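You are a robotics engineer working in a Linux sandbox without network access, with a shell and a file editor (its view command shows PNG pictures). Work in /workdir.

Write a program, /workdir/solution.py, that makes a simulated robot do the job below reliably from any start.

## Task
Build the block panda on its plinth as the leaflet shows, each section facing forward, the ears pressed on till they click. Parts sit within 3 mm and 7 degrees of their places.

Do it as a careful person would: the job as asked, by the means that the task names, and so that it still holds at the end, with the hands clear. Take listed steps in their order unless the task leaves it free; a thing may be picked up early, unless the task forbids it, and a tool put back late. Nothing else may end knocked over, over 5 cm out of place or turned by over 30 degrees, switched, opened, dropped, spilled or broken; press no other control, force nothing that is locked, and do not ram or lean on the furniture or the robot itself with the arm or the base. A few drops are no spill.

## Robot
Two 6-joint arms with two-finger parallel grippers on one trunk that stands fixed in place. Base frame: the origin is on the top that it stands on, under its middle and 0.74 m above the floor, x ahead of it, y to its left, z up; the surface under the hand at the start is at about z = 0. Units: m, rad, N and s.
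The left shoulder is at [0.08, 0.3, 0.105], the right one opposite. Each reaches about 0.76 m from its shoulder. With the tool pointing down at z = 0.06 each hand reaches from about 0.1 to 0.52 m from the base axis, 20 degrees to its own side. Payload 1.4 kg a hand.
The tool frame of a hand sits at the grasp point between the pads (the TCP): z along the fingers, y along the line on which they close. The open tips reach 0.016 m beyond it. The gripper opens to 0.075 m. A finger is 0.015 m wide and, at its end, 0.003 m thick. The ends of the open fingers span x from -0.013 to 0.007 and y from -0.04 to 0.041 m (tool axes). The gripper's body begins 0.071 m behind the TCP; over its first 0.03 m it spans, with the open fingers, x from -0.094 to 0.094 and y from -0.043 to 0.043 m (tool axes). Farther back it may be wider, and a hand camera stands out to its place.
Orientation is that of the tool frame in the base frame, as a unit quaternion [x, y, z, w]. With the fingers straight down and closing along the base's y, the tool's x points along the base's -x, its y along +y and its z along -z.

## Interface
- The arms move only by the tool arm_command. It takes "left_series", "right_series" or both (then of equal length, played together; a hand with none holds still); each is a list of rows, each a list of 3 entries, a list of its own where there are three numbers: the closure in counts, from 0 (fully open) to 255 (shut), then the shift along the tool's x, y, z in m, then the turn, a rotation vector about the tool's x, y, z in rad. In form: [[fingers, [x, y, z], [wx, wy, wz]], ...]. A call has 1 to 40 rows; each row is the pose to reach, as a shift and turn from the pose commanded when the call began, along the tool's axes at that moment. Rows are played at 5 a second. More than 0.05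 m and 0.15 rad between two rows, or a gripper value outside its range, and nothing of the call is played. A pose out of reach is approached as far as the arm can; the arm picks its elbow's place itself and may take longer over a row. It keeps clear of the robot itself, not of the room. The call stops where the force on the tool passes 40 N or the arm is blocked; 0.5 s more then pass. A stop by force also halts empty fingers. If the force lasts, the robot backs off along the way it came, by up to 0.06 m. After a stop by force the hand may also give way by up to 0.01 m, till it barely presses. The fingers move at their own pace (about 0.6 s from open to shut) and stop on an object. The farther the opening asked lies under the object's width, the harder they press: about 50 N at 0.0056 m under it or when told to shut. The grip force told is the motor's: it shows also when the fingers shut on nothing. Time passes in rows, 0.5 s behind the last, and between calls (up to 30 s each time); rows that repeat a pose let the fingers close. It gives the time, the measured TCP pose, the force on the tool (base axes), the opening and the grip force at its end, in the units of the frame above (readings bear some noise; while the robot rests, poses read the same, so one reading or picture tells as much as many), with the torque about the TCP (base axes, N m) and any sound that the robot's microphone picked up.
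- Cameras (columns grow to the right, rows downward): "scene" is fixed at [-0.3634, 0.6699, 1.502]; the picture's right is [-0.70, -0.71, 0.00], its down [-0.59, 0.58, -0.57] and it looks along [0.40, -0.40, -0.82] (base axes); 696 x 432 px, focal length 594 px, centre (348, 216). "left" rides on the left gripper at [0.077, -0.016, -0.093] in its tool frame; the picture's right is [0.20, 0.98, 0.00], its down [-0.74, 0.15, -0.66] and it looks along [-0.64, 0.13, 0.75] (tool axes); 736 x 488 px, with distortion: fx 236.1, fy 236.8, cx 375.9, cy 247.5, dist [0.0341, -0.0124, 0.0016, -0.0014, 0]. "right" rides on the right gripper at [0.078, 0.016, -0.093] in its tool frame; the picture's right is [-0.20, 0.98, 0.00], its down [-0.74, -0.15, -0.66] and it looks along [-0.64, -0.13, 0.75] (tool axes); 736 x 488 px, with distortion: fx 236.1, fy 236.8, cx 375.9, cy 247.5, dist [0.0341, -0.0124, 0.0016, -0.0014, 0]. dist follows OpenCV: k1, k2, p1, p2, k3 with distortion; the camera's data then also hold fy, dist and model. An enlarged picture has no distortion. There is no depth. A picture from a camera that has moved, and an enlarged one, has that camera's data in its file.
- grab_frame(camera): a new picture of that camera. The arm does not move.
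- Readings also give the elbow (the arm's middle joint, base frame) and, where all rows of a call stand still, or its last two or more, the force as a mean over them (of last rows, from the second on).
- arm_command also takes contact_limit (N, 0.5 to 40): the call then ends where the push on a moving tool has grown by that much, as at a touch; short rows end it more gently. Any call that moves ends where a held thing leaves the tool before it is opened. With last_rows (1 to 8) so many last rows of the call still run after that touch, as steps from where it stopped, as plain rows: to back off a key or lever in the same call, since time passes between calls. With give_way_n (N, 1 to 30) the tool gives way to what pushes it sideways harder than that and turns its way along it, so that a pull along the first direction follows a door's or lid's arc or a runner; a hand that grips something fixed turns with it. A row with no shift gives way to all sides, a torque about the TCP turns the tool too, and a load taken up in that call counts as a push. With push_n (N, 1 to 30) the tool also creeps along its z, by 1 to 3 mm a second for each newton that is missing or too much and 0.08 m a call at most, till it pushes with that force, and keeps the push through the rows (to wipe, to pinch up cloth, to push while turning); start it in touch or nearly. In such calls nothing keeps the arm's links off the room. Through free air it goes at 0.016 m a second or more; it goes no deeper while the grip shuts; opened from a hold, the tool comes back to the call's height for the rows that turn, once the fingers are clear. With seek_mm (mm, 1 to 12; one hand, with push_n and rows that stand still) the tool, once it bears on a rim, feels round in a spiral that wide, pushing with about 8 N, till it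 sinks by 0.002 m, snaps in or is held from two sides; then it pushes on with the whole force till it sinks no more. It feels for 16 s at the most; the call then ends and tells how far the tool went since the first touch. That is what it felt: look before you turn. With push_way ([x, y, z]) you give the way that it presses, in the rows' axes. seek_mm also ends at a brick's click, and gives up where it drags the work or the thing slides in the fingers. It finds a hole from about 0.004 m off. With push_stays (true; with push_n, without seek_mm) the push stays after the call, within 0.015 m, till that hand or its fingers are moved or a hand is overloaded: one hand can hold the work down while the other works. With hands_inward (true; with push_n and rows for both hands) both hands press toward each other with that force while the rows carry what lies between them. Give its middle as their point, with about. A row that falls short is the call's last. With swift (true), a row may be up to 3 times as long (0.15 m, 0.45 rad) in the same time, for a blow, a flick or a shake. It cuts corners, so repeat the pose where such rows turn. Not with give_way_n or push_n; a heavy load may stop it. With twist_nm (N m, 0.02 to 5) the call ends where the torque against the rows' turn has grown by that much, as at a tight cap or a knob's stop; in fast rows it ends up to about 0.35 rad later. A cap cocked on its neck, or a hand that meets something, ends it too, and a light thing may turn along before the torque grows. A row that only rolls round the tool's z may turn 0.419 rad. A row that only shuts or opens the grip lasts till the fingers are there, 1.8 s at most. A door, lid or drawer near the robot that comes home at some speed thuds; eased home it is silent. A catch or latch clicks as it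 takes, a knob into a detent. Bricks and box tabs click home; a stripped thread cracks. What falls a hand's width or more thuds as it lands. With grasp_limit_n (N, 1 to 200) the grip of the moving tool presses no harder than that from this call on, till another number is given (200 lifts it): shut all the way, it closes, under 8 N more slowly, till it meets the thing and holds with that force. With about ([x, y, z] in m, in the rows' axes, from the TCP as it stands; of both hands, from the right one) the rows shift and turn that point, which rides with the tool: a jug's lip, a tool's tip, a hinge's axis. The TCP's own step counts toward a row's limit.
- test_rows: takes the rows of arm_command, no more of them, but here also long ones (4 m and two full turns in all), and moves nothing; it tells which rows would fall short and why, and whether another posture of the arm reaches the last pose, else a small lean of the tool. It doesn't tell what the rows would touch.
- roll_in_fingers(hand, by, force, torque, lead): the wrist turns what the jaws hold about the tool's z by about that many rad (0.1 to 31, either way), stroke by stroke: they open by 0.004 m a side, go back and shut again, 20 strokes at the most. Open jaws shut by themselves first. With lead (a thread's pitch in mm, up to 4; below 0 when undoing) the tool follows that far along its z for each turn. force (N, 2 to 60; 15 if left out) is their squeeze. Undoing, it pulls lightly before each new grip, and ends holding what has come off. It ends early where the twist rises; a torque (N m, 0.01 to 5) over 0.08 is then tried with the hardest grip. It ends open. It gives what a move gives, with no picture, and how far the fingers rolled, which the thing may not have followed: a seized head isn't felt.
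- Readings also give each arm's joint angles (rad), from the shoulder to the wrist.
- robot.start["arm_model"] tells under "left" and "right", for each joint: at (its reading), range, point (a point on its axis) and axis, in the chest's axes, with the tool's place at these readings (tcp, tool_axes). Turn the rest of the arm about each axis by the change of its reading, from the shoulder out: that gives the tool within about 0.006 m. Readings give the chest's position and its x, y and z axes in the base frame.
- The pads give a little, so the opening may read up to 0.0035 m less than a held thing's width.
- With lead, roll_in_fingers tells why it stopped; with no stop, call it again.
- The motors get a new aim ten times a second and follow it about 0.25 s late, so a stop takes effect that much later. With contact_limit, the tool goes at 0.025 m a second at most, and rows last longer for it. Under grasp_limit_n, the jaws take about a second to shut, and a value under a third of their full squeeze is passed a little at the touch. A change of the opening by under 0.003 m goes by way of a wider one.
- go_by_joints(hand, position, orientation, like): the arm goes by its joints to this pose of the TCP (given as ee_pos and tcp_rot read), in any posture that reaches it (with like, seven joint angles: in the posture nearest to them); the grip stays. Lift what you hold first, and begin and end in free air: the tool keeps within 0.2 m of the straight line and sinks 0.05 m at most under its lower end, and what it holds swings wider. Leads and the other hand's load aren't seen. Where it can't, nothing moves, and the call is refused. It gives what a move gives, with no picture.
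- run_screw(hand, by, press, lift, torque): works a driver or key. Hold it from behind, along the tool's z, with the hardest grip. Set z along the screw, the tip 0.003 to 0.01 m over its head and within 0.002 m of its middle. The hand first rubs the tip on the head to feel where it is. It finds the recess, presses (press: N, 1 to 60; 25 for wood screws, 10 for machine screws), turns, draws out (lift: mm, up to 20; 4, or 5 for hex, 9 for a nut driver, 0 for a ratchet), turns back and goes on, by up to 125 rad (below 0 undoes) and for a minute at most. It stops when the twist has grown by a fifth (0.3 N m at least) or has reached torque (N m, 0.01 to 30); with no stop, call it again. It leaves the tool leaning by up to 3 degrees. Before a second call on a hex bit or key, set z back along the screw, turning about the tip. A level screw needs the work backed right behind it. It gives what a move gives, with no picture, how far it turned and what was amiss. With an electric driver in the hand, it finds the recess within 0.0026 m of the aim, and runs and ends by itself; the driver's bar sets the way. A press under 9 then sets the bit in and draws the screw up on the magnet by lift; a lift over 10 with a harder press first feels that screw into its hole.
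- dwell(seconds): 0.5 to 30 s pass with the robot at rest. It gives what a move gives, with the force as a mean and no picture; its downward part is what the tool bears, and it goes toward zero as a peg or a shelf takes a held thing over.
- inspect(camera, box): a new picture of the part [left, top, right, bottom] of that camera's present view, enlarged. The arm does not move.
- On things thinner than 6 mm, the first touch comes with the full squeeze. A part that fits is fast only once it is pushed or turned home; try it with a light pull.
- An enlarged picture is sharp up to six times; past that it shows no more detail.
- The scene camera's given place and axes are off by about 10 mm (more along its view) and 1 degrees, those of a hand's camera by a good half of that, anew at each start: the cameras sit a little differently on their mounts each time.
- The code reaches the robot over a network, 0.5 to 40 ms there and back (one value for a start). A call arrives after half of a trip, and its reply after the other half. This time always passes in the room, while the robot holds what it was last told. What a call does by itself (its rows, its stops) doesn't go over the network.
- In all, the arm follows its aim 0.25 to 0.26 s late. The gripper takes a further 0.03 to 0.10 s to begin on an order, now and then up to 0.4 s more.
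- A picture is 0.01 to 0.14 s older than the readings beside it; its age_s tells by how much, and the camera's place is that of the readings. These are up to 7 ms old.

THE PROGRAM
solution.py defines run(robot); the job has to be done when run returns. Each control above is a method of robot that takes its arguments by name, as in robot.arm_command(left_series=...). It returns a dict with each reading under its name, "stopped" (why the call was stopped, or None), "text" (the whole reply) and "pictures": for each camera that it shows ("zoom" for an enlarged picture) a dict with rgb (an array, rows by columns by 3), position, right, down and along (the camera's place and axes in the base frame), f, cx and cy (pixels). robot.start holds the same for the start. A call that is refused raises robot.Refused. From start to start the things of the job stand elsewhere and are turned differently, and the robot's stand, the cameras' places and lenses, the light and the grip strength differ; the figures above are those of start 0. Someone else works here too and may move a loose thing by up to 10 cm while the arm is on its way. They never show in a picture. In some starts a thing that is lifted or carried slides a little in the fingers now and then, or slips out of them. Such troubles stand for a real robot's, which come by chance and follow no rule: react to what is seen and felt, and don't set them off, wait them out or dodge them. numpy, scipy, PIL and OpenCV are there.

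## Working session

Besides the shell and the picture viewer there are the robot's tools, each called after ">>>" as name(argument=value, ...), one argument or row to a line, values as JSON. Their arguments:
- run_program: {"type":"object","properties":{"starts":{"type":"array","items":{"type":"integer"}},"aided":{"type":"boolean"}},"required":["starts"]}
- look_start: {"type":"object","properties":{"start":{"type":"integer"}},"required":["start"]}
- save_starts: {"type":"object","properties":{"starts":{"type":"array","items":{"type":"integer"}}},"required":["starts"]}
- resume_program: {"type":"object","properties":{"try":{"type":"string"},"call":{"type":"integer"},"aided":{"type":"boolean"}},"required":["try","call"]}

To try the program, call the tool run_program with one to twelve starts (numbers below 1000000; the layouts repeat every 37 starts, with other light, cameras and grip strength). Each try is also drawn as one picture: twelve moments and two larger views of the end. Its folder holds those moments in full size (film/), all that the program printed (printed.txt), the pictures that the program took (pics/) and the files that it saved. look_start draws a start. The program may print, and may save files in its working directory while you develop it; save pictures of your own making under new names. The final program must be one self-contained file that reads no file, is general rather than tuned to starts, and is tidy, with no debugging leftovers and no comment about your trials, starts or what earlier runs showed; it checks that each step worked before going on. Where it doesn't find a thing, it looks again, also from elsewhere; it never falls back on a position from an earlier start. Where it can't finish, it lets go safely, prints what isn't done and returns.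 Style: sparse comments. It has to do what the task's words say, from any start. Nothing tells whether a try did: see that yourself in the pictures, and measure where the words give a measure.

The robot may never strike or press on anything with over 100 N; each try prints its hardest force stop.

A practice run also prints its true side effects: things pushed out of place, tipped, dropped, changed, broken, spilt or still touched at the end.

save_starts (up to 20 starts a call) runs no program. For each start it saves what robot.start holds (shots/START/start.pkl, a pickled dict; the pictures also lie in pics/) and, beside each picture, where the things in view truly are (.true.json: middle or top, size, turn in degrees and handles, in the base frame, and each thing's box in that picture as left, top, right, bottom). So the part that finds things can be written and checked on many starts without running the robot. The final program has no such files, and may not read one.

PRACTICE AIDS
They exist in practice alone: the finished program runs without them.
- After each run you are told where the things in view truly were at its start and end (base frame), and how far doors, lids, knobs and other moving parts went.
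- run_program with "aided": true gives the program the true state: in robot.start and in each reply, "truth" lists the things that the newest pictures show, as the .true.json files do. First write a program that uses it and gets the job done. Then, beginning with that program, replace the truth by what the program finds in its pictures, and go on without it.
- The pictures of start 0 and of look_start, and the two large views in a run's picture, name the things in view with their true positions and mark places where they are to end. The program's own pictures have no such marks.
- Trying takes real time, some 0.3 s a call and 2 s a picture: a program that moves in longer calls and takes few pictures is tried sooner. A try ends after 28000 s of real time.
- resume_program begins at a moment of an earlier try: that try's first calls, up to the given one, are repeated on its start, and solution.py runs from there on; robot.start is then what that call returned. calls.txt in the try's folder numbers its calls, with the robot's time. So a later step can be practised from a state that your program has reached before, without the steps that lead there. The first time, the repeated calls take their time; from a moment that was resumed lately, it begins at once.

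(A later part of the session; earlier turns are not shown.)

```bash
cd /workdir; cat src/a_base.py src/b_parts.py src/c_arm.py
```

```text
"""Builds the block panda on its plinth, guided by the two hand cameras."""
import collections
import functools
import itertools

import cv2
import numpy as np
from scipy.sparse.csgraph import dijkstra
from scipy.spatial.transform import Rotation

MM = 1e-3
DEG = np.pi / 180


# ---------------------------------------------------------------- geometry

def rot(v):
    return cv2.Rodrigues(np.asarray(v, float))[0]


def rotvec(R):
    return Rotation.from_matrix(R[:3, :3]).as_rotvec()


def frame(p=(0, 0, 0), R=np.eye(3)):
    M = np.eye(4)
    M[:3, :3], M[:3, 3] = R, p
    return M


def shift(x=0., y=0., z=0.):
    return frame((x, y, z))


def turn(axis, angle):
    c, s = np.cos(angle), np.sin(angle)
    i, j = (axis + 1) % 3, (axis + 2) % 3
    M = np.eye(4)
    M[i, i], M[i, j], M[j, i], M[j, j] = c, -s, s, c
    return M


def inv(M):
    return frame(-M[:3, :3].T @ M[:3, 3], M[:3, :3].T)


def apply(M, P):
    """Points moved by one pose, or by each of an array of poses."""
    if M.ndim > 2:
        return P @ M[..., :3, :3].swapaxes(-1, -2) + M[..., None, :3, 3]
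    return np.asarray(P) @ M[:3, :3].T + M[:3, 3]


def nudge(M, d):
    """M shifted by d[:3] and turned about its own origin by d[3:], in the outer axes."""
    U, _, V = np.linalg.svd(rot(d[3:]) @ M[:3, :3])
    return frame(M[:3, 3] + d[:3], U @ V)


def offset(A, B):
    """The nudge that takes A to B."""
    return np.r_[B[:3, 3] - A[:3, 3], rotvec(B[:3, :3] @ A[:3, :3].T)]


def norm(v, axis=-1):
    return np.linalg.norm(v, axis=axis)


def unit(v):
    return np.asarray(v, float) / norm(v)


def heading(M):
    return np.arctan2(M[1, 0] - M[0, 1], M[0, 0] + M[1, 1])


def corners(lo, hi):
    return np.array(list(itertools.product(*zip(lo, hi))), float)


def spaced(a, b, step):
    return np.linspace(a, b, int(np.ceil(np.max(abs(np.subtract(b, a))) / step - 1e-6)) + 1)


def skin(lo, hi, step):
    """Points all over the outside of a box."""
    P = np.array(list(itertools.product(*[spaced(a, b, step) for a, b in zip(lo, hi)])))
    return P[(np.isclose(P, lo) | np.isclose(P, hi)).any(1)]
# ---------------------------------------------------------------- the kit
# A part's frame: origin under the middle of its main block, -y to its front, z up.

CELL = np.array([8, 8, 6]) * MM
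PEG_HEIGHT = 9 * MM
PEG_BOX = np.array([[-3, -3, 0], [3, 3, 9]]) * MM
PLINTH_SIZE, FELT = np.array([189.4, 149.3, 16]) * MM, 4.2 * MM
WHITE, BLACK, RED, YELLOW, GREY, BROWN, MAT, WOOD, OTHER = range(9)
PAINT = {'w': WHITE, 'k': BLACK, 'r': RED, 'y': YELLOW}
RIB = 1 * MM  # how far the ribs stand out, and half their width
SEAM = np.array([.25, -.1]) * MM  # how far a brick's underside and top are from those of its cell


class Shape:
    """Quads for drawing, and boxes for keeping clear."""

    def __init__(self):
        self.faces, self.boxes, self.pegs = [], [], []

    def add(self, quad, colour, kind, anchor, fine=None):
        self.faces.append((quad, colour, kind, anchor, fine))

    def add_knob(self, x, y, z, rings, colour, fine=None):
        a = np.arange(13) * np.pi / 6
        loops = [np.c_[x + r * np.cos(a), y + r * np.sin(a), np.full(13, z + h)] for r, h in rings]
        at = (x, y, z + CELL[2] / 2)
        for level, (lo, hi) in enumerate(zip(loops, loops[1:])):
            for i in range(12):
                self.add([lo[i], lo[i + 1], hi[i + 1], hi[i]], colour, 18 + level * 4 + i // 3, at, fine)
        top = loops[-1]
        for i in range(5):
            self.add([top[i], top[i + 1], top[10 - i], top[11 - i]], colour, 26, at, fine)

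    def add_peg(self, x, y, z):
        self.pegs.append([x * MM, y * MM, z])
        self.add_knob(x * MM, y * MM, z, [(3.5 * MM, 0), (3.5 * MM, 6.4 * MM), (2 * MM, PEG_HEIGHT)], GREY)

    def finish(self):
        self.detail = []
        for fine in (False, True):
            quads, colour, kind, anchor, _ = map(np.array, zip(*[f for f in self.faces if f[4] in (None, fine)]))
            normal = np.cross(quads[:, 2] - quads[:, 0], quads[:, 3] - quads[:, 1])
            groups, group = np.unique(colour * 32 + kind, return_inverse=True)
            self.detail.append(dict(quads=quads, normal=normal / norm(normal)[:, None], anchor=anchor,
                                    group=group, colour=groups // 32, kind=groups % 32))
        self.boxes, self.pegs = np.array(self.boxes), np.array(self.pegs).reshape(-1, 3)
        self.lo, self.hi = self.boxes[:, 0].min(0), self.boxes[:, 1].max(0)
        self.hull = np.array([*self.boxes, *[p + PEG_BOX for p in self.pegs]])
        self.corners = np.concatenate([corners(*box) for box in self.hull])
        self.middle = (self.lo + self.hi) / 2
        self.radius = norm(self.hi - self.lo) / 2
        return self


def upright_quad(a, b, z0, z1):
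    return [[*a, z0], [*b, z0], [*b, z1], [*a, z1]]


def brick_shape(blocks, pegs=(), studs_from=None):
    """Blocks are (paint, x0, x1, y0, y1, z0, z1) in cells; a later one paints over an earlier one."""
    shape, cells = Shape(), {}
    for paint, *span in blocks:
        lo, hi = np.array(span[::2], float), np.array(span[1::2], float)
        new = list(itertools.product(*[np.arange(a + .5, b) for a, b in zip(lo, hi)]))
        if any(c not in cells for c in new):
            shape.boxes.append([lo * CELL, hi * CELL])
        cells.update(dict.fromkeys(new, PAINT[paint]))
    height = max(c[2] for c in cells) + .5
    for (i, j, k), colour in cells.items():
        x, y, z = np.array([i, j, k]) * CELL
        z0, z1 = z + np.array([-.5, .5]) * CELL[2] + SEAM * [(i, j, k - 1) not in cells, 1]
        ring = np.array([[-4, -4], [4, -4], [4, 4], [-4, 4]]) * MM + [x, y]
        if (i, j, k + 1) not in cells:
            shape.add(np.c_[ring, [z1] * 4], colour, 0, (x, y, z))
            if k + .5 < height or studs_from:
                shape.add_knob(x, y, z1, [(2.4 * MM, 0), (2.4 * MM, 1.5 * MM)], colour, True)
        if (i, j, k - 1) not in cells:
            shape.add(np.c_[ring[::-1], [z0] * 4], colour, 1, (x, y, z))
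        for side, (di, dj) in enumerate([(0, -1), (1, 0), (0, 1), (-1, 0)]):
            def bare(n):
                return cells.get((i, j, n)) == colour and (i + di, j + dj, n) not in cells
            if not bare(k) or bare(k - 1):
                continue
            run = next(n for n in itertools.count(1) if not bare(k + n))
            top = z1 + (run - 1) * CELL[2]
            a, out, along = ring[side], np.array([di, dj]), np.array([-dj, di])
            shape.add(upright_quad(a, a + along * CELL[0], z0, top), colour, 2 + side, (x, y, z), False)
            line = [(0, 0)]
            for c in (2 * MM, 6 * MM):
                line += [(c - RIB, 0), (c - RIB, RIB), (c + RIB, RIB), (c + RIB, 0)]
            line = [a + along * u + out * v for u, v in line + [(CELL[0], 0)]]
            for n, (p, q) in enumerate(zip(line, line[1:])):
                at = (x + di * CELL[0], y + dj * CELL[1], z)
                shape.add(upright_quad(p, q, z0, top), colour, 2 + side + 4 * (n % 4), at, True)
            for tooth in (line[1:5], line[5:9]):
                shape.add(np.c_[tooth, [top] * 4], colour, 0, at, True)
                shape.add(np.c_[tooth[::-1], [z0] * 4], colour, 1, at, True)
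    for x, y in pegs:
        shape.add_peg(x, y, height * CELL[2])
    return shape.finish()


def plinth_shape(pegs):
    shape = Shape()
    w, d, h = PLINTH_SIZE / [2, 2, 1]
    ring = np.array([[-w, -d], [w, -d], [w, d], [-w, d]])
    shape.boxes.append([[-w, -d, -h], [w, d, 0]])
    shape.add(np.c_[ring, [0] * 4], BROWN, 0, (9, 9, 0))
    for side in range(4):
        a, b = ring[side - 1], ring[side]
        shape.add(upright_quad(a, b, FELT - h, 0), BROWN, 2 + side, (9, 9, 0))
        shape.add(upright_quad(a * .99, b * .99, -h, FELT - h), BLACK, 2 + side, (99, 99, 0))
    for x, y in pegs:
        shape.add_peg(x, y, 0)
    return shape.finish()


def slab(paint, w, d, z0, z1):
    """A layer of w by d cells without its four corner cells."""
    return [(paint, -w / 2, w / 2, 1 - d / 2, d / 2 - 1, z0, z1), (paint, 1 - w / 2, w / 2 - 1, -d / 2, d / 2, z0, z1)]


def mirrored(*blocks):
    return [b for c, x0, x1, *rest in blocks for b in ((c, x0, x1, *rest), (c, -x1, -x0, *rest))]


PEG_PAIR = [(-20, 0), (20, 0)]
SHAPES = {
    'plinth': plinth_shape([(-20, 36), (20, 36), (-55, 40), (55, 40), (-55, 16), (55, 16),
                            (-27.2, -7), (-19.2, -23), (19.2, -7), (27.2, -23)]),
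    'hip': brick_shape(slab('w', 10, 5, 0, 4), PEG_PAIR),
    'belly': brick_shape(slab('w', 10, 5, 0, 5) + [('w', -3, 3, -3.5, -2.5, 0, 4), ('y', -1, 1, -3.5, -2.5, 2, 4)],
                         PEG_PAIR),
    'arm': brick_shape([('k', -1.5, 1.5, -1, 3, 0, 9), ('k', -1.5, 1.5, -3, -1, 0, 3)]
                       + mirrored(('w', .5, 1.5, -3, -2, 0, 1))),
    'leg': brick_shape([('k', -2, 2, -3.5, 3.5, 0, 3)], [(-4, -16), (4, -16)]),
    'foot': brick_shape([('k', -2, 2, -1.5, 1.5, 0, 4), ('w', -1, 1, -1.5, -.5, 1, 3)], studs_from=True),
    'shoulder': brick_shape(slab('k', 16, 5, 0, 2) + slab('k', 14, 5, 2, 3) + slab('k', 12, 5, 3, 4), PEG_PAIR),
    'scarf': brick_shape(slab('r', 10, 5, 0, 3) + [('r', 1, 3, -3.5, -2.5, 0, 3)], PEG_PAIR),
    'snout': brick_shape(slab('w', 10, 6, 0, 1) + slab('w', 12, 6, 1, 4) + [
        ('w', -2, 2, -4, -3, 0, 4), ('k', -1, 1, -4, -3, 3, 4), ('r', -1, 1, -4, -3, 1, 2)], [(-28, -4), (28, -4)]),
    'eyes': brick_shape(slab('w', 12, 6, 0, 4) + mirrored(
        ('k', 1, 3, -3, -2, 1, 4), ('k', 2, 4, -3, -2, 0, 3), ('w', 2, 3, -3, -2, 2, 3)), [(-20, -12), (20, -12)]),
    'head': brick_shape(slab('w', 12, 6, 0, 3) + [('y', -1, 1, -3, -2, 2, 3)],
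                        [(-36, 4), (-28, 4), (28, 4), (36, 4)]),
    'ear': brick_shape([('k', -2, 2, -1.5, 1.5, 0, 3), ('k', -1, 1, -1.5, 1.5, 3, 4)], studs_from=True),
}

Step = collections.namedtuple('Step', 'kind place base aside')


def step(kind, x, y, z, base, aside=(0, 0)):
    return Step(kind, shift(x * MM, y * MM, z * MM), base, np.array([*aside, 0]) * MM)


# The leaflet: the place on the plinth's top, the step that it rests on, and the side from which it comes.
STEPS = [step('plinth', 0, 0, 0, None), step('hip', 0, 36, 0, 0), step('belly', 0, 36, 24, 1),
         step('arm', -55, 28, 0, 0, (-10, 0)), step('arm', 55, 28, 0, 0, (10, 0)),
         step('leg', -23.2, -23, 0, 0, (0, -10)), step('leg', 23.2, -23, 0, 0, (0, -10)),
         step('foot', -23.2, -39, 18, 5), step('foot', 23.2, -39, 18, 6),
         step('shoulder', 0, 36, 54, 2), step('scarf', 0, 36, 78, 9), step('snout', 0, 32, 96, 10),
         step('eyes', 0, 32, 120, 11), step('head', 0, 32, 144, 12),
         step('ear', -32, 36, 162, 13), step('ear', 32, 36, 162, 13)]
HALF_TURN = turn(2, np.pi)
SYMMETRIC = ('hip', 'shoulder', 'ear')
# ---------------------------------------------------------------- the arms

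HANDS = ('left', 'right')
SIDE = {'left': 1, 'right': -1}
DOWN = np.diag([-1., 1, -1, 1])
JOINT_LOW = np.array([-2.583, -1.536, .035, -1.536, .035, -2.059])
JOINT_HIGH = np.array([3.019, 2.059, 3.054, 1.536, 3.107, 2.059])
UPPER_ARM, FOREARM, WRIST, TOOL, CRANK = .264, (.245, .06), .0735, .1668, .044


def links(hand, q):
    """The frames of the six links, then that of the tool."""
    s = SIDE[hand]
    steps = [shift(.06, .3 * s) @ turn(2, -s * q[0]), shift(.02, 0, .105) @ turn(1, q[1]),
             shift(z=UPPER_ARM) @ turn(1, q[2] - np.pi / 2), shift(FOREARM[0], 0, FOREARM[1]) @ turn(1, q[3] - np.pi / 2),
             shift(z=-WRIST) @ turn(0, s * (q[4] - np.pi / 2)), turn(2, s * q[5]), shift(-CRANK, 0, -TOOL) @ DOWN]
    return list(itertools.accumulate(steps, np.matmul))


def joints_for(hand, M):
    """Joint angles for one tool pose or an array of them; NaN where it is too far."""
    s = SIDE[hand]
    x, z = M[..., :3, 0], M[..., :3, 2]
    w = M[..., :3, 3] - CRANK * x - TOOL * z - [.06, .3 * s, 0]
    pan = np.arctan2(w[..., 1], w[..., 0])
    c, n = np.cos(pan), np.sin(pan)
    (zr, zs), (xr, xs) = [(v[..., 0] * c + v[..., 1] * n, v[..., 1] * c - v[..., 0] * n) for v in (z, x)]
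    pitch, yaw = np.arctan2(-zr, -z[..., 2]), np.arcsin(np.clip(zs, -1, 1))
    u = np.hypot(w[..., 0], w[..., 1]) + WRIST * np.sin(pitch) - .02
    v = w[..., 2] + WRIST * np.cos(pitch) - .105
    d = np.hypot(u, v)
    cos = (UPPER_ARM ** 2 + d * d - norm(FOREARM) ** 2) / (2 * UPPER_ARM * d)
    lean = np.arctan2(u, v) - np.arccos(np.where(d < UPPER_ARM + norm(FOREARM), np.clip(cos, -1, 1), np.nan))
    dip = np.arctan2(FOREARM[1], FOREARM[0]) - np.arctan2(v - UPPER_ARM * np.cos(lean), u - UPPER_ARM * np.sin(lean))
    ahead, up = xr * np.cos(pitch) - x[..., 2] * np.sin(pitch), xr * np.sin(pitch) + x[..., 2] * np.cos(pitch)
    roll = np.arctan2(-xs * np.cos(yaw) - up * np.sin(yaw), -ahead)
    return np.stack([-s * pan, lean, dip - lean + np.pi / 2, pitch - dip + np.pi / 2, np.pi / 2 + s * yaw, s * roll], -1)


# A finger in cross sections: z, x from, x to, thickness.
FINGER = np.array([[16, -5.5, 5, 1.7], [14, -8, 6, 2.2], [-12, -32, 6, 6.5], [-32, -51, 6, 15],
                   [-45, -68, 6, 20.5], [-56, -94, 6, 25], [-72, -94, 6, 25]]) * MM
WIDEST = 75 * MM


def finger_shape(side):
    shape = Shape()
    rings = np.array([[[b, 0, z], [b, side * t, z], [a, side * t, z], [a, 0, z]][::side] for z, a, b, t in FINGER])
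    shape.add(rings[0], BLACK, 0, rings[0, 0])
    for level, (hi, lo) in enumerate(zip(rings, rings[1:])):
        for i in range(4):
            shape.add([lo[i - 1], lo[i], hi[i], hi[i - 1]], BLACK, 2 + i, hi[0])
    shape.boxes.append([rings.min((0, 1)), rings.max((0, 1))])
    return shape.finish()


FINGERS = {side: finger_shape(side) for side in (1, -1)}


def fingers(gap):
    return [(FINGERS[side], shift(y=side * gap / 2)) for side in FINGERS]
```

```bash
cd /workdir; cat src/e_room.py src/f_plan.py
```

```text
# ---------------------------------------------------------------- keeping clear

def balls(points, radius):
    points = np.reshape(points, (-1, 3))
    return np.c_[points, np.full(len(points), radius)]


def moved(M, B):
    P = apply(M, B[:, :3])
    return np.concatenate([P, np.broadcast_to(B[:, 3:], P.shape[:-1] + (1,))], -1)


def finger_balls():
    out = []
    for z in np.array([16, 11, 5, -1, -7, -13, -21, -30, -39, -48, -56, -70]) * MM:
        a, b, t = [np.interp(-z, -FINGER[:, 0], column) for column in FINGER.T[1:]]
        step = 7 * MM + (16 * MM - z) / 10
        out += [balls([[x, t, z] for x in spaced(a, b, step)], (16 * MM - z) / 40),
                balls([[x, 0, z] for x in spaced(a, b, 2.5 * step)], 0)]
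    return np.concatenate(out)


FINGER_BALLS = finger_balls()
BODY_BALLS = np.r_[balls([[x, y, -.082] for x in spaced(-.084, -.004, .02) for y in spaced(-.04, .04, .02)], .018),
                   balls(spaced([-.044, 0, -.115], [-.044, 0, -.175], .02), .038), balls([-.08, 0, -.115], .028)]
CAMERA_BALLS = np.r_[balls([.085, -.017, -.102], .02), balls(spaced([-.01, 0, -.117], [.07, -.015, -.107], .012), .01)]
LINK_BALLS = {1: balls(spaced([0, 0, 0], [0, 0, UPPER_ARM], .04), .045),
              2: np.r_[balls(spaced([.04, 0, .05], [FOREARM[0], 0, FOREARM[1]], .035), .045), balls([0, 0, 0], .055)],
              3: balls([[0, 0, -.035], [0, 0, -WRIST], [.06, 0, -WRIST]], .045)}


def hand_balls(hand, gap):
    finger = FINGER_BALLS + [0, gap / 2, 0, 0]
    return np.r_[finger, finger * [1, -1, 1, 1], BODY_BALLS, CAMERA_BALLS * [1, SIDE[hand], 1, 1]]


@functools.lru_cache(None)
def part_balls(shape):
    return balls(np.r_[skin(shape.lo, shape.hi, .012), shape.pegs + [0, 0, PEG_HEIGHT]], 1 * MM)


def solid(pose, lo, hi, rounding=0.):
    """A rounded box as one row: axes, middle, half size, rounding."""
    lo, hi = np.array(lo, float), np.array(hi, float)
    return np.r_[pose[:3, :3].ravel(), apply(pose, (lo + hi) / 2), (hi - lo) / 2, rounding]


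def solids(shape, pose):
    return [solid(pose, lo, hi, RIB * (k < len(shape.boxes)) / 2) for k, (lo, hi) in enumerate(shape.hull)]


def box_distance(P, S):
    """From each of the points to each of the solids."""
    R = S[:, :9].reshape(-1, 3, 3)
    d = abs(P @ R - S[:, None, 9:12] @ R) - S[:, None, 12:15]
    return np.sqrt((np.maximum(d, 0) ** 2).sum(2)) + np.minimum(d.max(2), 0) - S[:, 15:]


def clearance(B, S, enough=.03):
    """How far a set of balls, or each of an array of such sets, is from the solids."""
    flat = B.reshape(-1, 4)
    out = np.full(len(flat), enough)
    lo, hi = flat[:, :3].min(0), flat[:, :3].max(0)
    reach = flat[:, 3].max() + enough
    half = (abs(S[:, :9]).reshape(-1, 3, 3) @ S[:, 12:15, None])[..., 0] + S[:, 15:] + reach
    near = ((S[:, 9:12] + half > lo) & (S[:, 9:12] - half < hi)).all(1)
    if len(flat) < 1000:
        if near.any():
            out = np.minimum(out, box_distance(flat[:, :3], S[near]).min(0) - flat[:, 3])
    else:
        x, y, z, r = np.ascontiguousarray(flat.T)
        for s, h in zip(S[near], half[near] - reach + enough):
            k = np.flatnonzero((z - r < s[11] + h[2]) & (abs(x - s[9]) - r < h[0]) & (abs(y - s[10]) - r < h[1]))
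            out[k] = np.minimum(out[k], box_distance(flat[k, :3], s[None])[0] - r[k])
    return out.reshape(B.shape[:-1]).min(-1)


HERE = np.eye(4)
STAND = [solid(HERE, (-2, -2, -1), (2, 2, 0)),
         solid(HERE, (-.012, -.012, -.1), (.012, .012, .06), .038), solid(HERE, (-.1, 0, .1), (0, 0, .7), .025),
         *[solid(shift(.06, y), *box) for y in (.3, -.3) for box in
           [((-.037, -.101, 0), (.037, .101, .012)), ((0, 0, .012), (0, 0, .1), .058)]]]
MAT_SIZE = np.array([.308, .778, .009])
RIM_WIDTH, RIM_HEIGHT, MAT_TO_WALL = 6 * MM, 13 * MM, .41
LEAFLET_WIDTH, LEAFLET_LENGTH, LEAFLET_LEAN = .42, .3, 25 * DEG
GRID_STEP = 5 * MM
GRID = np.stack(np.meshgrid(spaced(-.1, .75, GRID_STEP), spaced(-.8, .85, GRID_STEP), 0, indexing='ij'), -1)[:, :, 0]


def mat_solids(pose):
    w, d = MAT_SIZE[:2] / 2
    rims = [solid(pose @ turn(2, k * np.pi / 2), (a, -b - RIM_WIDTH, 0), (a + RIM_WIDTH, b + RIM_WIDTH, RIM_HEIGHT))
            for k, (a, b) in enumerate([(w, d), (d, w)] * 2)]
    return rims + [solid(pose, (-w, -d, 0), (w, d, MAT_SIZE[2])), solid(pose, (MAT_TO_WALL, -2, 0), (1, 2, 2))]


def leaflet_solids(pose, extra=0.):
    """The leaflet's frame lies at the middle of its foot, with x to its back."""
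    w = LEAFLET_WIDTH / 2 + extra
    return [solid(pose @ turn(1, LEAFLET_LEAN), (0, -w, 0), (.01, w, LEAFLET_LENGTH), 3 * MM),
            solid(pose, (0, -w, 0), (.19, w, .006)), solid(pose, (.08, -w, 0), (.19, w, .17))]


class Thing:
    def __init__(self, kind, pose):
        self.kind, self.shape, self.pose = kind, SHAPES[kind], pose
        self.step, self.lead, self.looks = None, 0, 0

    def middle(self):
        return apply(self.pose, self.shape.middle)

    def body(self):
        return self.shape, self.pose

    def upright(self):
        return self.pose[2, 2] > .9

    def overlaps(self, other):
        inner = skin(self.shape.lo + 5 * MM, self.shape.hi - 5 * MM, .008)
        inner = inner[box_distance(inner, np.array(solids(self.shape, HERE))).min(0) < -4 * MM]
        return clearance(balls(apply(self.pose, inner), 0), np.array(solids(*other.body()))) < -2 * MM


def widened(S, margin):
    return np.array(S) + np.eye(16)[15] * margin


class Room:
    """What is known to stand on the table."""

    def __init__(self):
        self.things, self.held = [], []
        self.plinth = self.mat = self.leaflet = None
        self.floor = np.zeros(GRID.shape[:2])

    def obstacles(self, without=(), extra=()):
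        out = STAND + list(extra)
        if self.mat is not None:
            out += mat_solids(self.mat)
        out += leaflet_solids(shift(.46), .6) if self.leaflet is None else leaflet_solids(self.leaflet)
        return np.array(out + [s for t in self.things if t not in without for s in solids(t.shape, t.pose)])

    def level(self, point):
        """The height of the surface there."""
        if self.plinth in self.things and (abs(apply(inv(self.plinth.pose), point))[:2] < PLINTH_SIZE[:2] / 2).all():
            return MAT_SIZE[2] + PLINTH_SIZE[2]
        on_mat = self.mat is not None and (abs(apply(inv(self.mat), point))[:2] < MAT_SIZE[:2] / 2).all()
        return MAT_SIZE[2] * on_mat

    def built(self):
        return {t.step: t for t in self.things if t.step is not None}

    def loose(self, kind=None):
        return [t for t in self.things if t.step is None and kind in (None, t.kind)]

    def place(self, n):
        return self.plinth.pose @ STEPS[n].place

    def move_stack(self, pose):
        self.plinth.pose = pose
        for n, thing in self.built().items():
            thing.pose = self.place(n)

    def seen_free(self, point):
        """Whether the ground has been seen around there."""
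        i, j = np.round((point[:2] - GRID[0, 0, :2]) / GRID_STEP).astype(int)
        return (self.floor[i - 8:i + 9, j - 8:j + 9] > 0).mean() > .8


PARKED = np.array([-.7, -.9, 2.1, .9, np.pi / 2, 0])


class Chain:
    """An arm's geometry. Its joint angles are the true ones: the readings plus the zero offsets."""

    def __init__(self, hand):
        self.hand, self.offsets = hand, np.zeros(6)
        self.q = PARKED
        self.gap, self.other = WIDEST, None

    def tool(self, q=None):
        return links(self.hand, self.q if q is None else q)[-1]

    def slack(self, q):
        """How far the joints are from their limits, and the elbow from being straight."""
        r = q - self.offsets
        return np.nan_to_num(np.minimum(np.minimum(r - JOINT_LOW, JOINT_HIGH - r).min(-1), (q[..., 2] - .4) / 2), nan=-9)

    def lean(self, q):
        return np.maximum(np.nan_to_num(q[..., 3]) - self.offsets[3] - JOINT_HIGH[3] + .01, 0)

    def solve(self, M, pivot=None):
        """Joints for the pose, leaning outward about the pivot as far as the wrist's limit asks; and that lean."""
        pivot, total = M[:3, 3] if pivot is None else pivot, 0
        for _ in range(12):
            q = joints_for(self.hand, M)
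            over = self.lean(q)
            if over < 2e-3:
                break
            pan = -SIDE[self.hand] * q[0]
            M = frame(pivot) @ frame(R=rot(np.array([np.sin(pan), -np.cos(pan), 0]) * over * .7)) @ frame(-pivot) @ M
            total += over * .7
        return (q if self.slack(q) > 0 else None), total

    def body(self, q, gap, load=None):
        L = links(self.hand, q)
        hand = hand_balls(self.hand, gap)
        return moved(L[-1], hand if load is None else np.r_[hand, load]), [moved(L[k], b) for k, b in LINK_BALLS.items()]

    def outline(self, q=None):
        """The whole arm as a few solids."""
        L = links(self.hand, self.q if q is None else q)
        return [solid(L[1], (0, 0, 0), (0, 0, UPPER_ARM), .05), solid(L[2], (0, 0, .02), (FOREARM[0], 0, FOREARM[1]), .045),
                solid(L[3], (0, 0, -WRIST), (.06, 0, 0), .045), solid(L[6], (-.08, -.04, -.18), (.085, .04, 0), .025)]

    def surroundings(self, room, without=()):
        """The obstacles, with the other arm at its rest."""
        return room.obstacles(without, widened(self.other.outline(PARKED), .015))

    def clear(self, q, gap, S, load=None):
        hand, (upper, *rest) = self.body(q, gap, load)
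        own = solid(links(self.hand, q)[1], (0, 0, 0), (0, 0, UPPER_ARM), .053)
        return min(clearance(hand, np.r_[S, [own]]), clearance(np.concatenate([upper[4:], *rest]), S))
# ---------------------------------------------------------------- planning

PAD = np.array([-1, 0, 9]) * MM
HOVER = 24 * MM
HEADROOM = .12
HOLD = np.dtype([('pose', float, (4, 4)), ('width', float), ('cost', float)])
Plan = collections.namedtuple('Plan', 'thing arm hold care goal final cost')
# The play between an open finger and the part, the margin to other things, how far a part may lean
# as it is put on, and whether the pads may meet it askew.
Care = collections.namedtuple('Care', 'play margin lean askew')
CARES = [Care(4.5 * MM, 2.5 * MM, 1 * DEG, False), Care(3 * MM, 1.2 * MM, 4 * DEG, False),
         Care(3 * MM, 1.5 * MM, 4 * DEG, True), Care(2.2 * MM, 0, 8 * DEG, False), Care(2.2 * MM, -1 * MM, 8 * DEG, True)]


def holds_of(poses, widths):
    holds = np.zeros(len(poses), HOLD)
    holds['pose'], holds['width'] = poses, widths
    return holds


def spans(shape, G, points):
    """Where lines along the closing axis, through these points of the tool, enter and leave the part."""
    way = G[:, None, :3, 1] + 1e-12
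    start = apply(G, points)
    enter, leave = np.full(start.shape[:2], 1.), np.full(start.shape[:2], -1.)
    for lo, hi in shape.boxes:
        a, b = (lo - start) / way, (hi - start) / way
        a, b = np.minimum(a, b).max(2), np.maximum(a, b).min(2)
        enter, leave = np.where(a < b, np.minimum(enter, a), enter), np.where(a < b, np.maximum(leave, b), leave)
    return enter, leave


@functools.lru_cache(None)
def grasps(shape, askew=False):
    """Tool poses in the part's frame at which both pads meet it, and the width between the pads."""
    def stations(k):
        inner = shape.middle[k] + np.arange(-24, 25, 8) * MM
        ends = [e for d in (3.5 * MM, 6 * MM, 12 * MM) for e in (shape.lo[k] + d, shape.hi[k] - d)]
        every = np.unique(np.round(np.r_[inner, ends], 5))
        return every[abs(every - shape.middle[k]) < 25 * MM]

    if askew:
        rng = np.random.default_rng(0)
        G = rng.choice(grasps(shape)['pose'], 120000)
        way, angle = rng.uniform(0, 2 * np.pi, len(G)), rng.uniform(6, 32, len(G)) * DEG
        skew = np.tile(frame(PAD), (len(G), 1, 1))
        skew[:, :3, :3] = Rotation.from_rotvec(np.c_[np.cos(way), 0 * way, np.sin(way)] * angle[:, None]).as_matrix()
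        skew[:, :3, 3] += rng.uniform(-4, 4, (len(G), 3)) * MM
        G = G @ skew @ frame(-PAD)
        enter, leave = spans(shape, G, np.array([[0, 0, 12], [-5, 0, 15], [5, 0, 15], [5, 0, 0], [-20, 0, 0]]) * MM)
        lo, hi = enter.min(1), leave.max(1)
        keep = (enter[:, 0] < lo + 7 * MM) & (leave[:, 0] > hi - 7 * MM) & (hi - lo < 66 * MM)
    else:
        G = np.array([frame(np.roll([0, *spot], k), np.roll(np.diag([sign, sign, 1]), k - 1, 0)) for k in range(3)
                      for spot in itertools.product(stations((k + 1) % 3), stations((k + 2) % 3)) for sign in (1, -1)])
        enter, leave = spans(shape, G, corners((-3 * MM,) * 3, (3 * MM,) * 3) * [1, 0, 1])
        lo, hi = enter.min(1), leave.max(1)
        keep = (np.ptp(enter, axis=1) < 1e-6) & (np.ptp(leave, axis=1) < 1e-6) & (lo < hi) & (hi - lo < 60 * MM)
    G, lo, hi = G[keep], lo[keep], hi[keep]
    G[:, :3, 3] += G[:, :3, 1] * ((lo + hi) / 2)[:, None]
    if askew:
        holds = holds_of(G, np.ceil((hi - lo) / (2 * MM)) * 2 * MM)
        holds['cost'] = angle[keep] / (6 * DEG)
        return holds
    spins = np.array([turn(1, a) for a in np.arange(0, 360, 6) * DEG]) @ frame(-PAD)
    return holds_of((G[:, None] @ spins).reshape(-1, 4, 4), np.repeat(np.round(hi - lo, 5), len(spins)))


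def varied(holds, count):
    """The cheapest holds, with those of a direction that is already among them put further back."""
    holds = holds[np.argsort(holds['cost'])]
    used, rank = collections.Counter(), []
    for cost, key in zip(holds['cost'], map(tuple, np.round(holds['pose'][:, :3, 1:3] * 3).reshape(-1, 6))):
        rank.append(cost + .7 * used[key])
        used[key] += 1
    return holds[np.argsort(rank)[:count]]


def tilt_of(M):
    """How far the tool is tilted from straight down, counted positive with the camera on the low side."""
    return np.arctan2(-M[..., 2, 0], -M[..., 2, 2])


def rise_above(shape, pose, tool):
    """The lift that takes the finger tips well over the part."""
    return apply(pose, shape.corners)[:, 2].max() - tool[2, 3] + 30 * MM


def rated(holds, shape, pose):
    """Holds near the part's middle, deep enough and with the camera looking past it, are the best."""
    holds = holds.copy()
    M = pose @ holds['pose']
    pad = apply(M, PAD[None])[:, 0]
    aside = pad - apply(pose, shape.middle)
    depth = apply(pose, corners(shape.lo, shape.hi))[:, 2].max() - pad[:, 2]
    holds['cost'] += norm(aside[:, :2]) / (12 * MM) + 3 * np.exp(-depth / (5 * MM)) + (tilt_of(M) / DEG - 18) ** 2 / 600
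    return holds


class Planner:
    def __init__(self, room, arms):
        self.room, self.arms = room, arms
        self.rng, self.failures = np.random.default_rng(0), []

    def sift(self, arm, thing, pose, holds, care, final=False, without=()):
        """Those holds with which the arm can have the part at that pose, with the cost of it added."""
        M = pose @ holds['pose']
        k = (abs(M[:, 2, 1]) < .6) & (M[:, 2, 2] < -.3)
        holds, M = holds[k], M[k]
        low, high = (joints_for(arm.hand, shift(z=z) @ M) for z in (6 * MM, HOVER))
        lean = arm.lean(low) * .7
        low[:, 3] = high[:, 3] = np.minimum(low[:, 3], 1)
        slack = np.minimum(arm.slack(low), arm.slack(high))
        k = (slack > 3 * DEG) & (lean <= care.lean * final)
        holds, M = holds[k], M[k]
        holds['cost'] += lean[k] / DEG + 6 * np.exp(-slack[k] / (6 * DEG))
        for failed in (pose for who, pose in self.failures if who is arm):
            holds['cost'] += 5 * np.exp(-(norm(M[:, :3, 3] - failed[:3, 3]) / .025) ** 2 - 4 * ((M - failed) ** 2).sum((1, 2)))
        S = arm.surroundings(self.room, (thing, *without))
        free = np.zeros(len(M))
        for width in np.unique(holds['width']):
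            B = hand_balls(arm.hand, width + 2 * care.play)
            same = np.flatnonzero(holds['width'] == width)
            for sample in (B[::-9], B):
                if len(same):
                    free[same] = clearance(moved(M[same], sample), S, 8 * MM)
                    same = same[free[same] > care.margin]
        holds['cost'] += 6 * np.exp(-free / (2.5 * MM))
        holds, M = holds[free > care.margin], M[free > care.margin]
        if final and len(M):
            eyes, middle = apply(M, CAMERA_BALLS[:1, :3] * [1, SIDE[arm.hand], 1]), apply(pose, thing.shape.middle)
            lines = middle + (eyes - middle) * np.linspace(.1, .8, 12)[:, None]
            holds['cost'] += 5 * (clearance(np.pad(lines, ((0, 0), (0, 0), (0, 1))), S) < 0)
        return holds

    def passes(self, arm, thing, pose, hold, care, without=()):
        """Whether the open hand can go straight down to that hold, and up from it."""
        S, own = arm.surroundings(self.room, (thing, *without)), np.array(solids(thing.shape, pose))
        tool, gap = pose @ hold['pose'], hold['width'] + 2 * care.play
        for z in spaced(0, rise_above(thing.shape, pose, tool), 12 * MM):
            q, lean = arm.solve(shift(z=z) @ tool)
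            if q is None or lean > care.lean + z * 4 or arm.clear(q, gap, S) < care.margin - .3 * MM:
                return False
            if clearance(arm.body(q, gap)[0], own) < care.play / 2 - 1 * MM:
                return False
        return True

    def usable(self, thing, poses, care, final=False, without=()):
        """For each arm that has any, the best holds of the part at one of these poses."""
        found = {}
        for arm in self.arms:
            holds = [h for pose in poses for h in varied(rated(self.sift(
                arm, thing, pose, grasps(thing.shape, care.askew and not final), care, final, without), thing.shape, pose), 80)
                if self.passes(arm, thing, pose, h, care, without)]
            if holds:
                found[arm] = np.array(holds)
        return found

    def direct(self, thing, goals, care):
        """The best way to one of the goals with a single grasp."""
        plans = []
        for arm in self.arms if not care.askew else ():
            takes = self.sift(arm, thing, thing.pose, grasps(thing.shape), care)
            for goal in goals:
                holds = varied(rated(self.sift(arm, thing, goal, takes, care, True), thing.shape, goal), 100)
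                plans += [Plan(thing, arm, h, care, goal, True, h['cost']) for h in holds]
        return next((p for p in sorted(plans, key=lambda p: p.cost)
                     if all(self.passes(p.arm, thing, M, p.hold, care) for M in (thing.pose, p.goal))), None)

    def resting_places(self, thing, avoid):
        """Upright poses in free spots of the table, the roomy and near ones first."""
        shape = thing.shape
        spots = [(x, y, self.room.level((x, y, 0))) for x in spaced(.08, .48, .02) for y in spaced(-.5, .6, .02)]
        turns = np.array([turn(2, a) @ shift(*-shape.middle[:2]) for a in np.arange(0, 360, 30) * DEG])
        poses = (np.array([frame(p) for p in spots if self.room.seen_free(p)])[:, None] @ turns).reshape(-1, 4, 4)
        B = moved(poses, balls(skin([*shape.lo[:2], 0], [*shape.hi[:2], 0], .016), 0))
        B[..., 2] = 12 * MM
        S = self.room.obstacles([thing], avoid)
        free = clearance(B, S[S[:, 11] + abs(S[:, 6:9] * S[:, 12:15]).sum(1) + S[:, 15] > 11 * MM], .04)
        cost = 2 * np.exp(-(free - .01) / .012) + norm(poses[:, :3, 3] - thing.middle()) / .25 + self.rng.random(len(free))
        order = np.argsort(cost)
        order = order[free[order] > .011]
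        return poses[order], cost[order]

    def by_table(self, thing, goals, care, avoid=(), takes=None):
        """A move to a free spot, from which one of the goals (if there are any) can then be reached."""
        takes = takes or self.usable(thing, [thing.pose], care)
        leaves = self.usable(thing, goals, care, True) if takes and goals else {}
        if not takes or goals and not leaves:
            return None
        poses, costs = self.resting_places(thing, avoid)
        for sets in (takes, leaves) if goals else (takes,):
            reach = np.any([arm.slack(joints_for(arm.hand, poses @ G)) > 10 * DEG
                            for arm, holds in sets.items() for G in varied(holds, 12)['pose']], 0)
            poses, costs = poses[reach], costs[reach]

        def best_at(pose, sets):
            ranked = [(h['cost'], arm, h) for arm, holds in sets.items() for h in self.sift(arm, thing, pose, holds, care)]
            return next((r for r in sorted(ranked, key=lambda r: r[0])[:8] if self.passes(r[1], thing, pose, r[2], care)), None)

        plans = []
        for pose, cost in zip(poses[:500], costs):
            second = best_at(pose, leaves) if goals else (0,)
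            first = second and best_at(pose, takes)
            if first:
                plans.append(Plan(thing, *first[1:], care, pose, False, cost + first[0] + second[0]))
            if len(plans) == 12:
                break
        return min(plans, key=lambda p: p.cost, default=None)

    def clearing(self, thing, care, depth=2):
        """A move that takes away a neighbour which is in the way of every grasp."""
        near = sorted((t for t in self.room.things if t.step is None and t is not thing),
                      key=lambda t: norm(t.middle() - thing.middle()))[:4]
        if self.usable(thing, [thing.pose], care) or not self.usable(thing, [thing.pose], care, without=near):
            return None
        avoid = [solid(frame(thing.middle()), (0, 0, -.1), (0, 0, .1), .14)]
        for group in [*itertools.combinations(near, 1), *itertools.combinations(near, 2), near]:
            if self.usable(thing, [thing.pose], care, without=group):
                for other in group:
                    plan = self.by_table(other, [], care, avoid) or depth > 1 and self.clearing(other, care, depth - 1)
                    if plan:
                        return plan
        return None

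    def next_move(self, parts, goals):
        """The next move toward having one of these parts at one of the goals."""
        for care in CARES:
            for way in (self.direct, self.by_table, lambda t, *_: self.clearing(t, care)):
                plans = list(filter(None, (way(t, goals, care) for t in parts)))
                if plans:
                    return min(plans, key=lambda p: p.cost)
        return None

    def route(self, arm, goal, gap, load=None, without=()):
        """Joint angles to pass through, on straight lines, on the way to the goal."""
        S = self.room.obstacles(without, arm.other.outline())
        ends = [arm.q, goal]
        tight = [arm.clear(q, gap, S, load) for q in ends]
        places = [arm.tool(q)[:3, 3] for q in ends]

        def passable(a, b, margin):
            points = spaced(a, b, 2.5 * DEG)
            for q in points[np.argsort(np.arange(len(points)) * .618 % 1)]:
                p = arm.tool(q)[:3, 3]
                need = min([margin] + [c - 1.5 * MM + norm(p - e) * margin * 6 for c, e in zip(tight, places)])
                height = min([HEADROOM] + [e[2] + (norm((p - e)[:2]) - .02) * margin * 150 for e in places])
                if p[2] < height or arm.clear(q, gap, S, load) < need:
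                    return False
            return True

        nodes = list(ends)
        for q, z in itertools.product(ends, (.025, .05, .09, .14, .2)):
            M = arm.tool(q)
            inward = unit([.06, .3 * SIDE[arm.hand], 0] - M[:3, 3] * [1, 1, 0])
            nodes += [arm.solve(frame(inward * z * k + [0, 0, z]) @ M)[0] for k in (0, .6)]
        nodes = [q for q in nodes if q is not None]
        for more, margin in ((0, .016), (30, .014), (0, .008), (60, .003)):
            known = {}
            for _ in range(more):
                q = ends[0] + self.rng.random() * (ends[1] - ends[0]) + self.rng.normal(size=6) * .35
                q[1:3] = self.rng.uniform([-.9, 1.5], [.3, 2.1])
                if arm.slack(q) > 0 and arm.clear(q, gap, S, load) > .02:
                    nodes.append(q)
            Q = np.array(nodes)
            length = norm((Q[:, None] - Q) * [1, 1.5, 1.5, .7, .5, .3]) + .15
            for _ in range(400):
                for (i, j), ok in known.items():
                    if not ok:
                        length[i, j] = length[j, i] = 0
                before = dijkstra(length, indices=0, return_predecessors=True)[1]
                if before[1] < 0:
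                    break
                path = [1]
                while path[0]:
                    path.insert(0, before[path[0]])
                for edge in map(tuple, map(sorted, zip(path, path[1:]))):
                    if edge not in known:
                        known[edge] = passable(*Q[list(edge)], margin)
                    if not known[edge]:
                        break
                else:
                    return Q[path[1:]]
        return None
```

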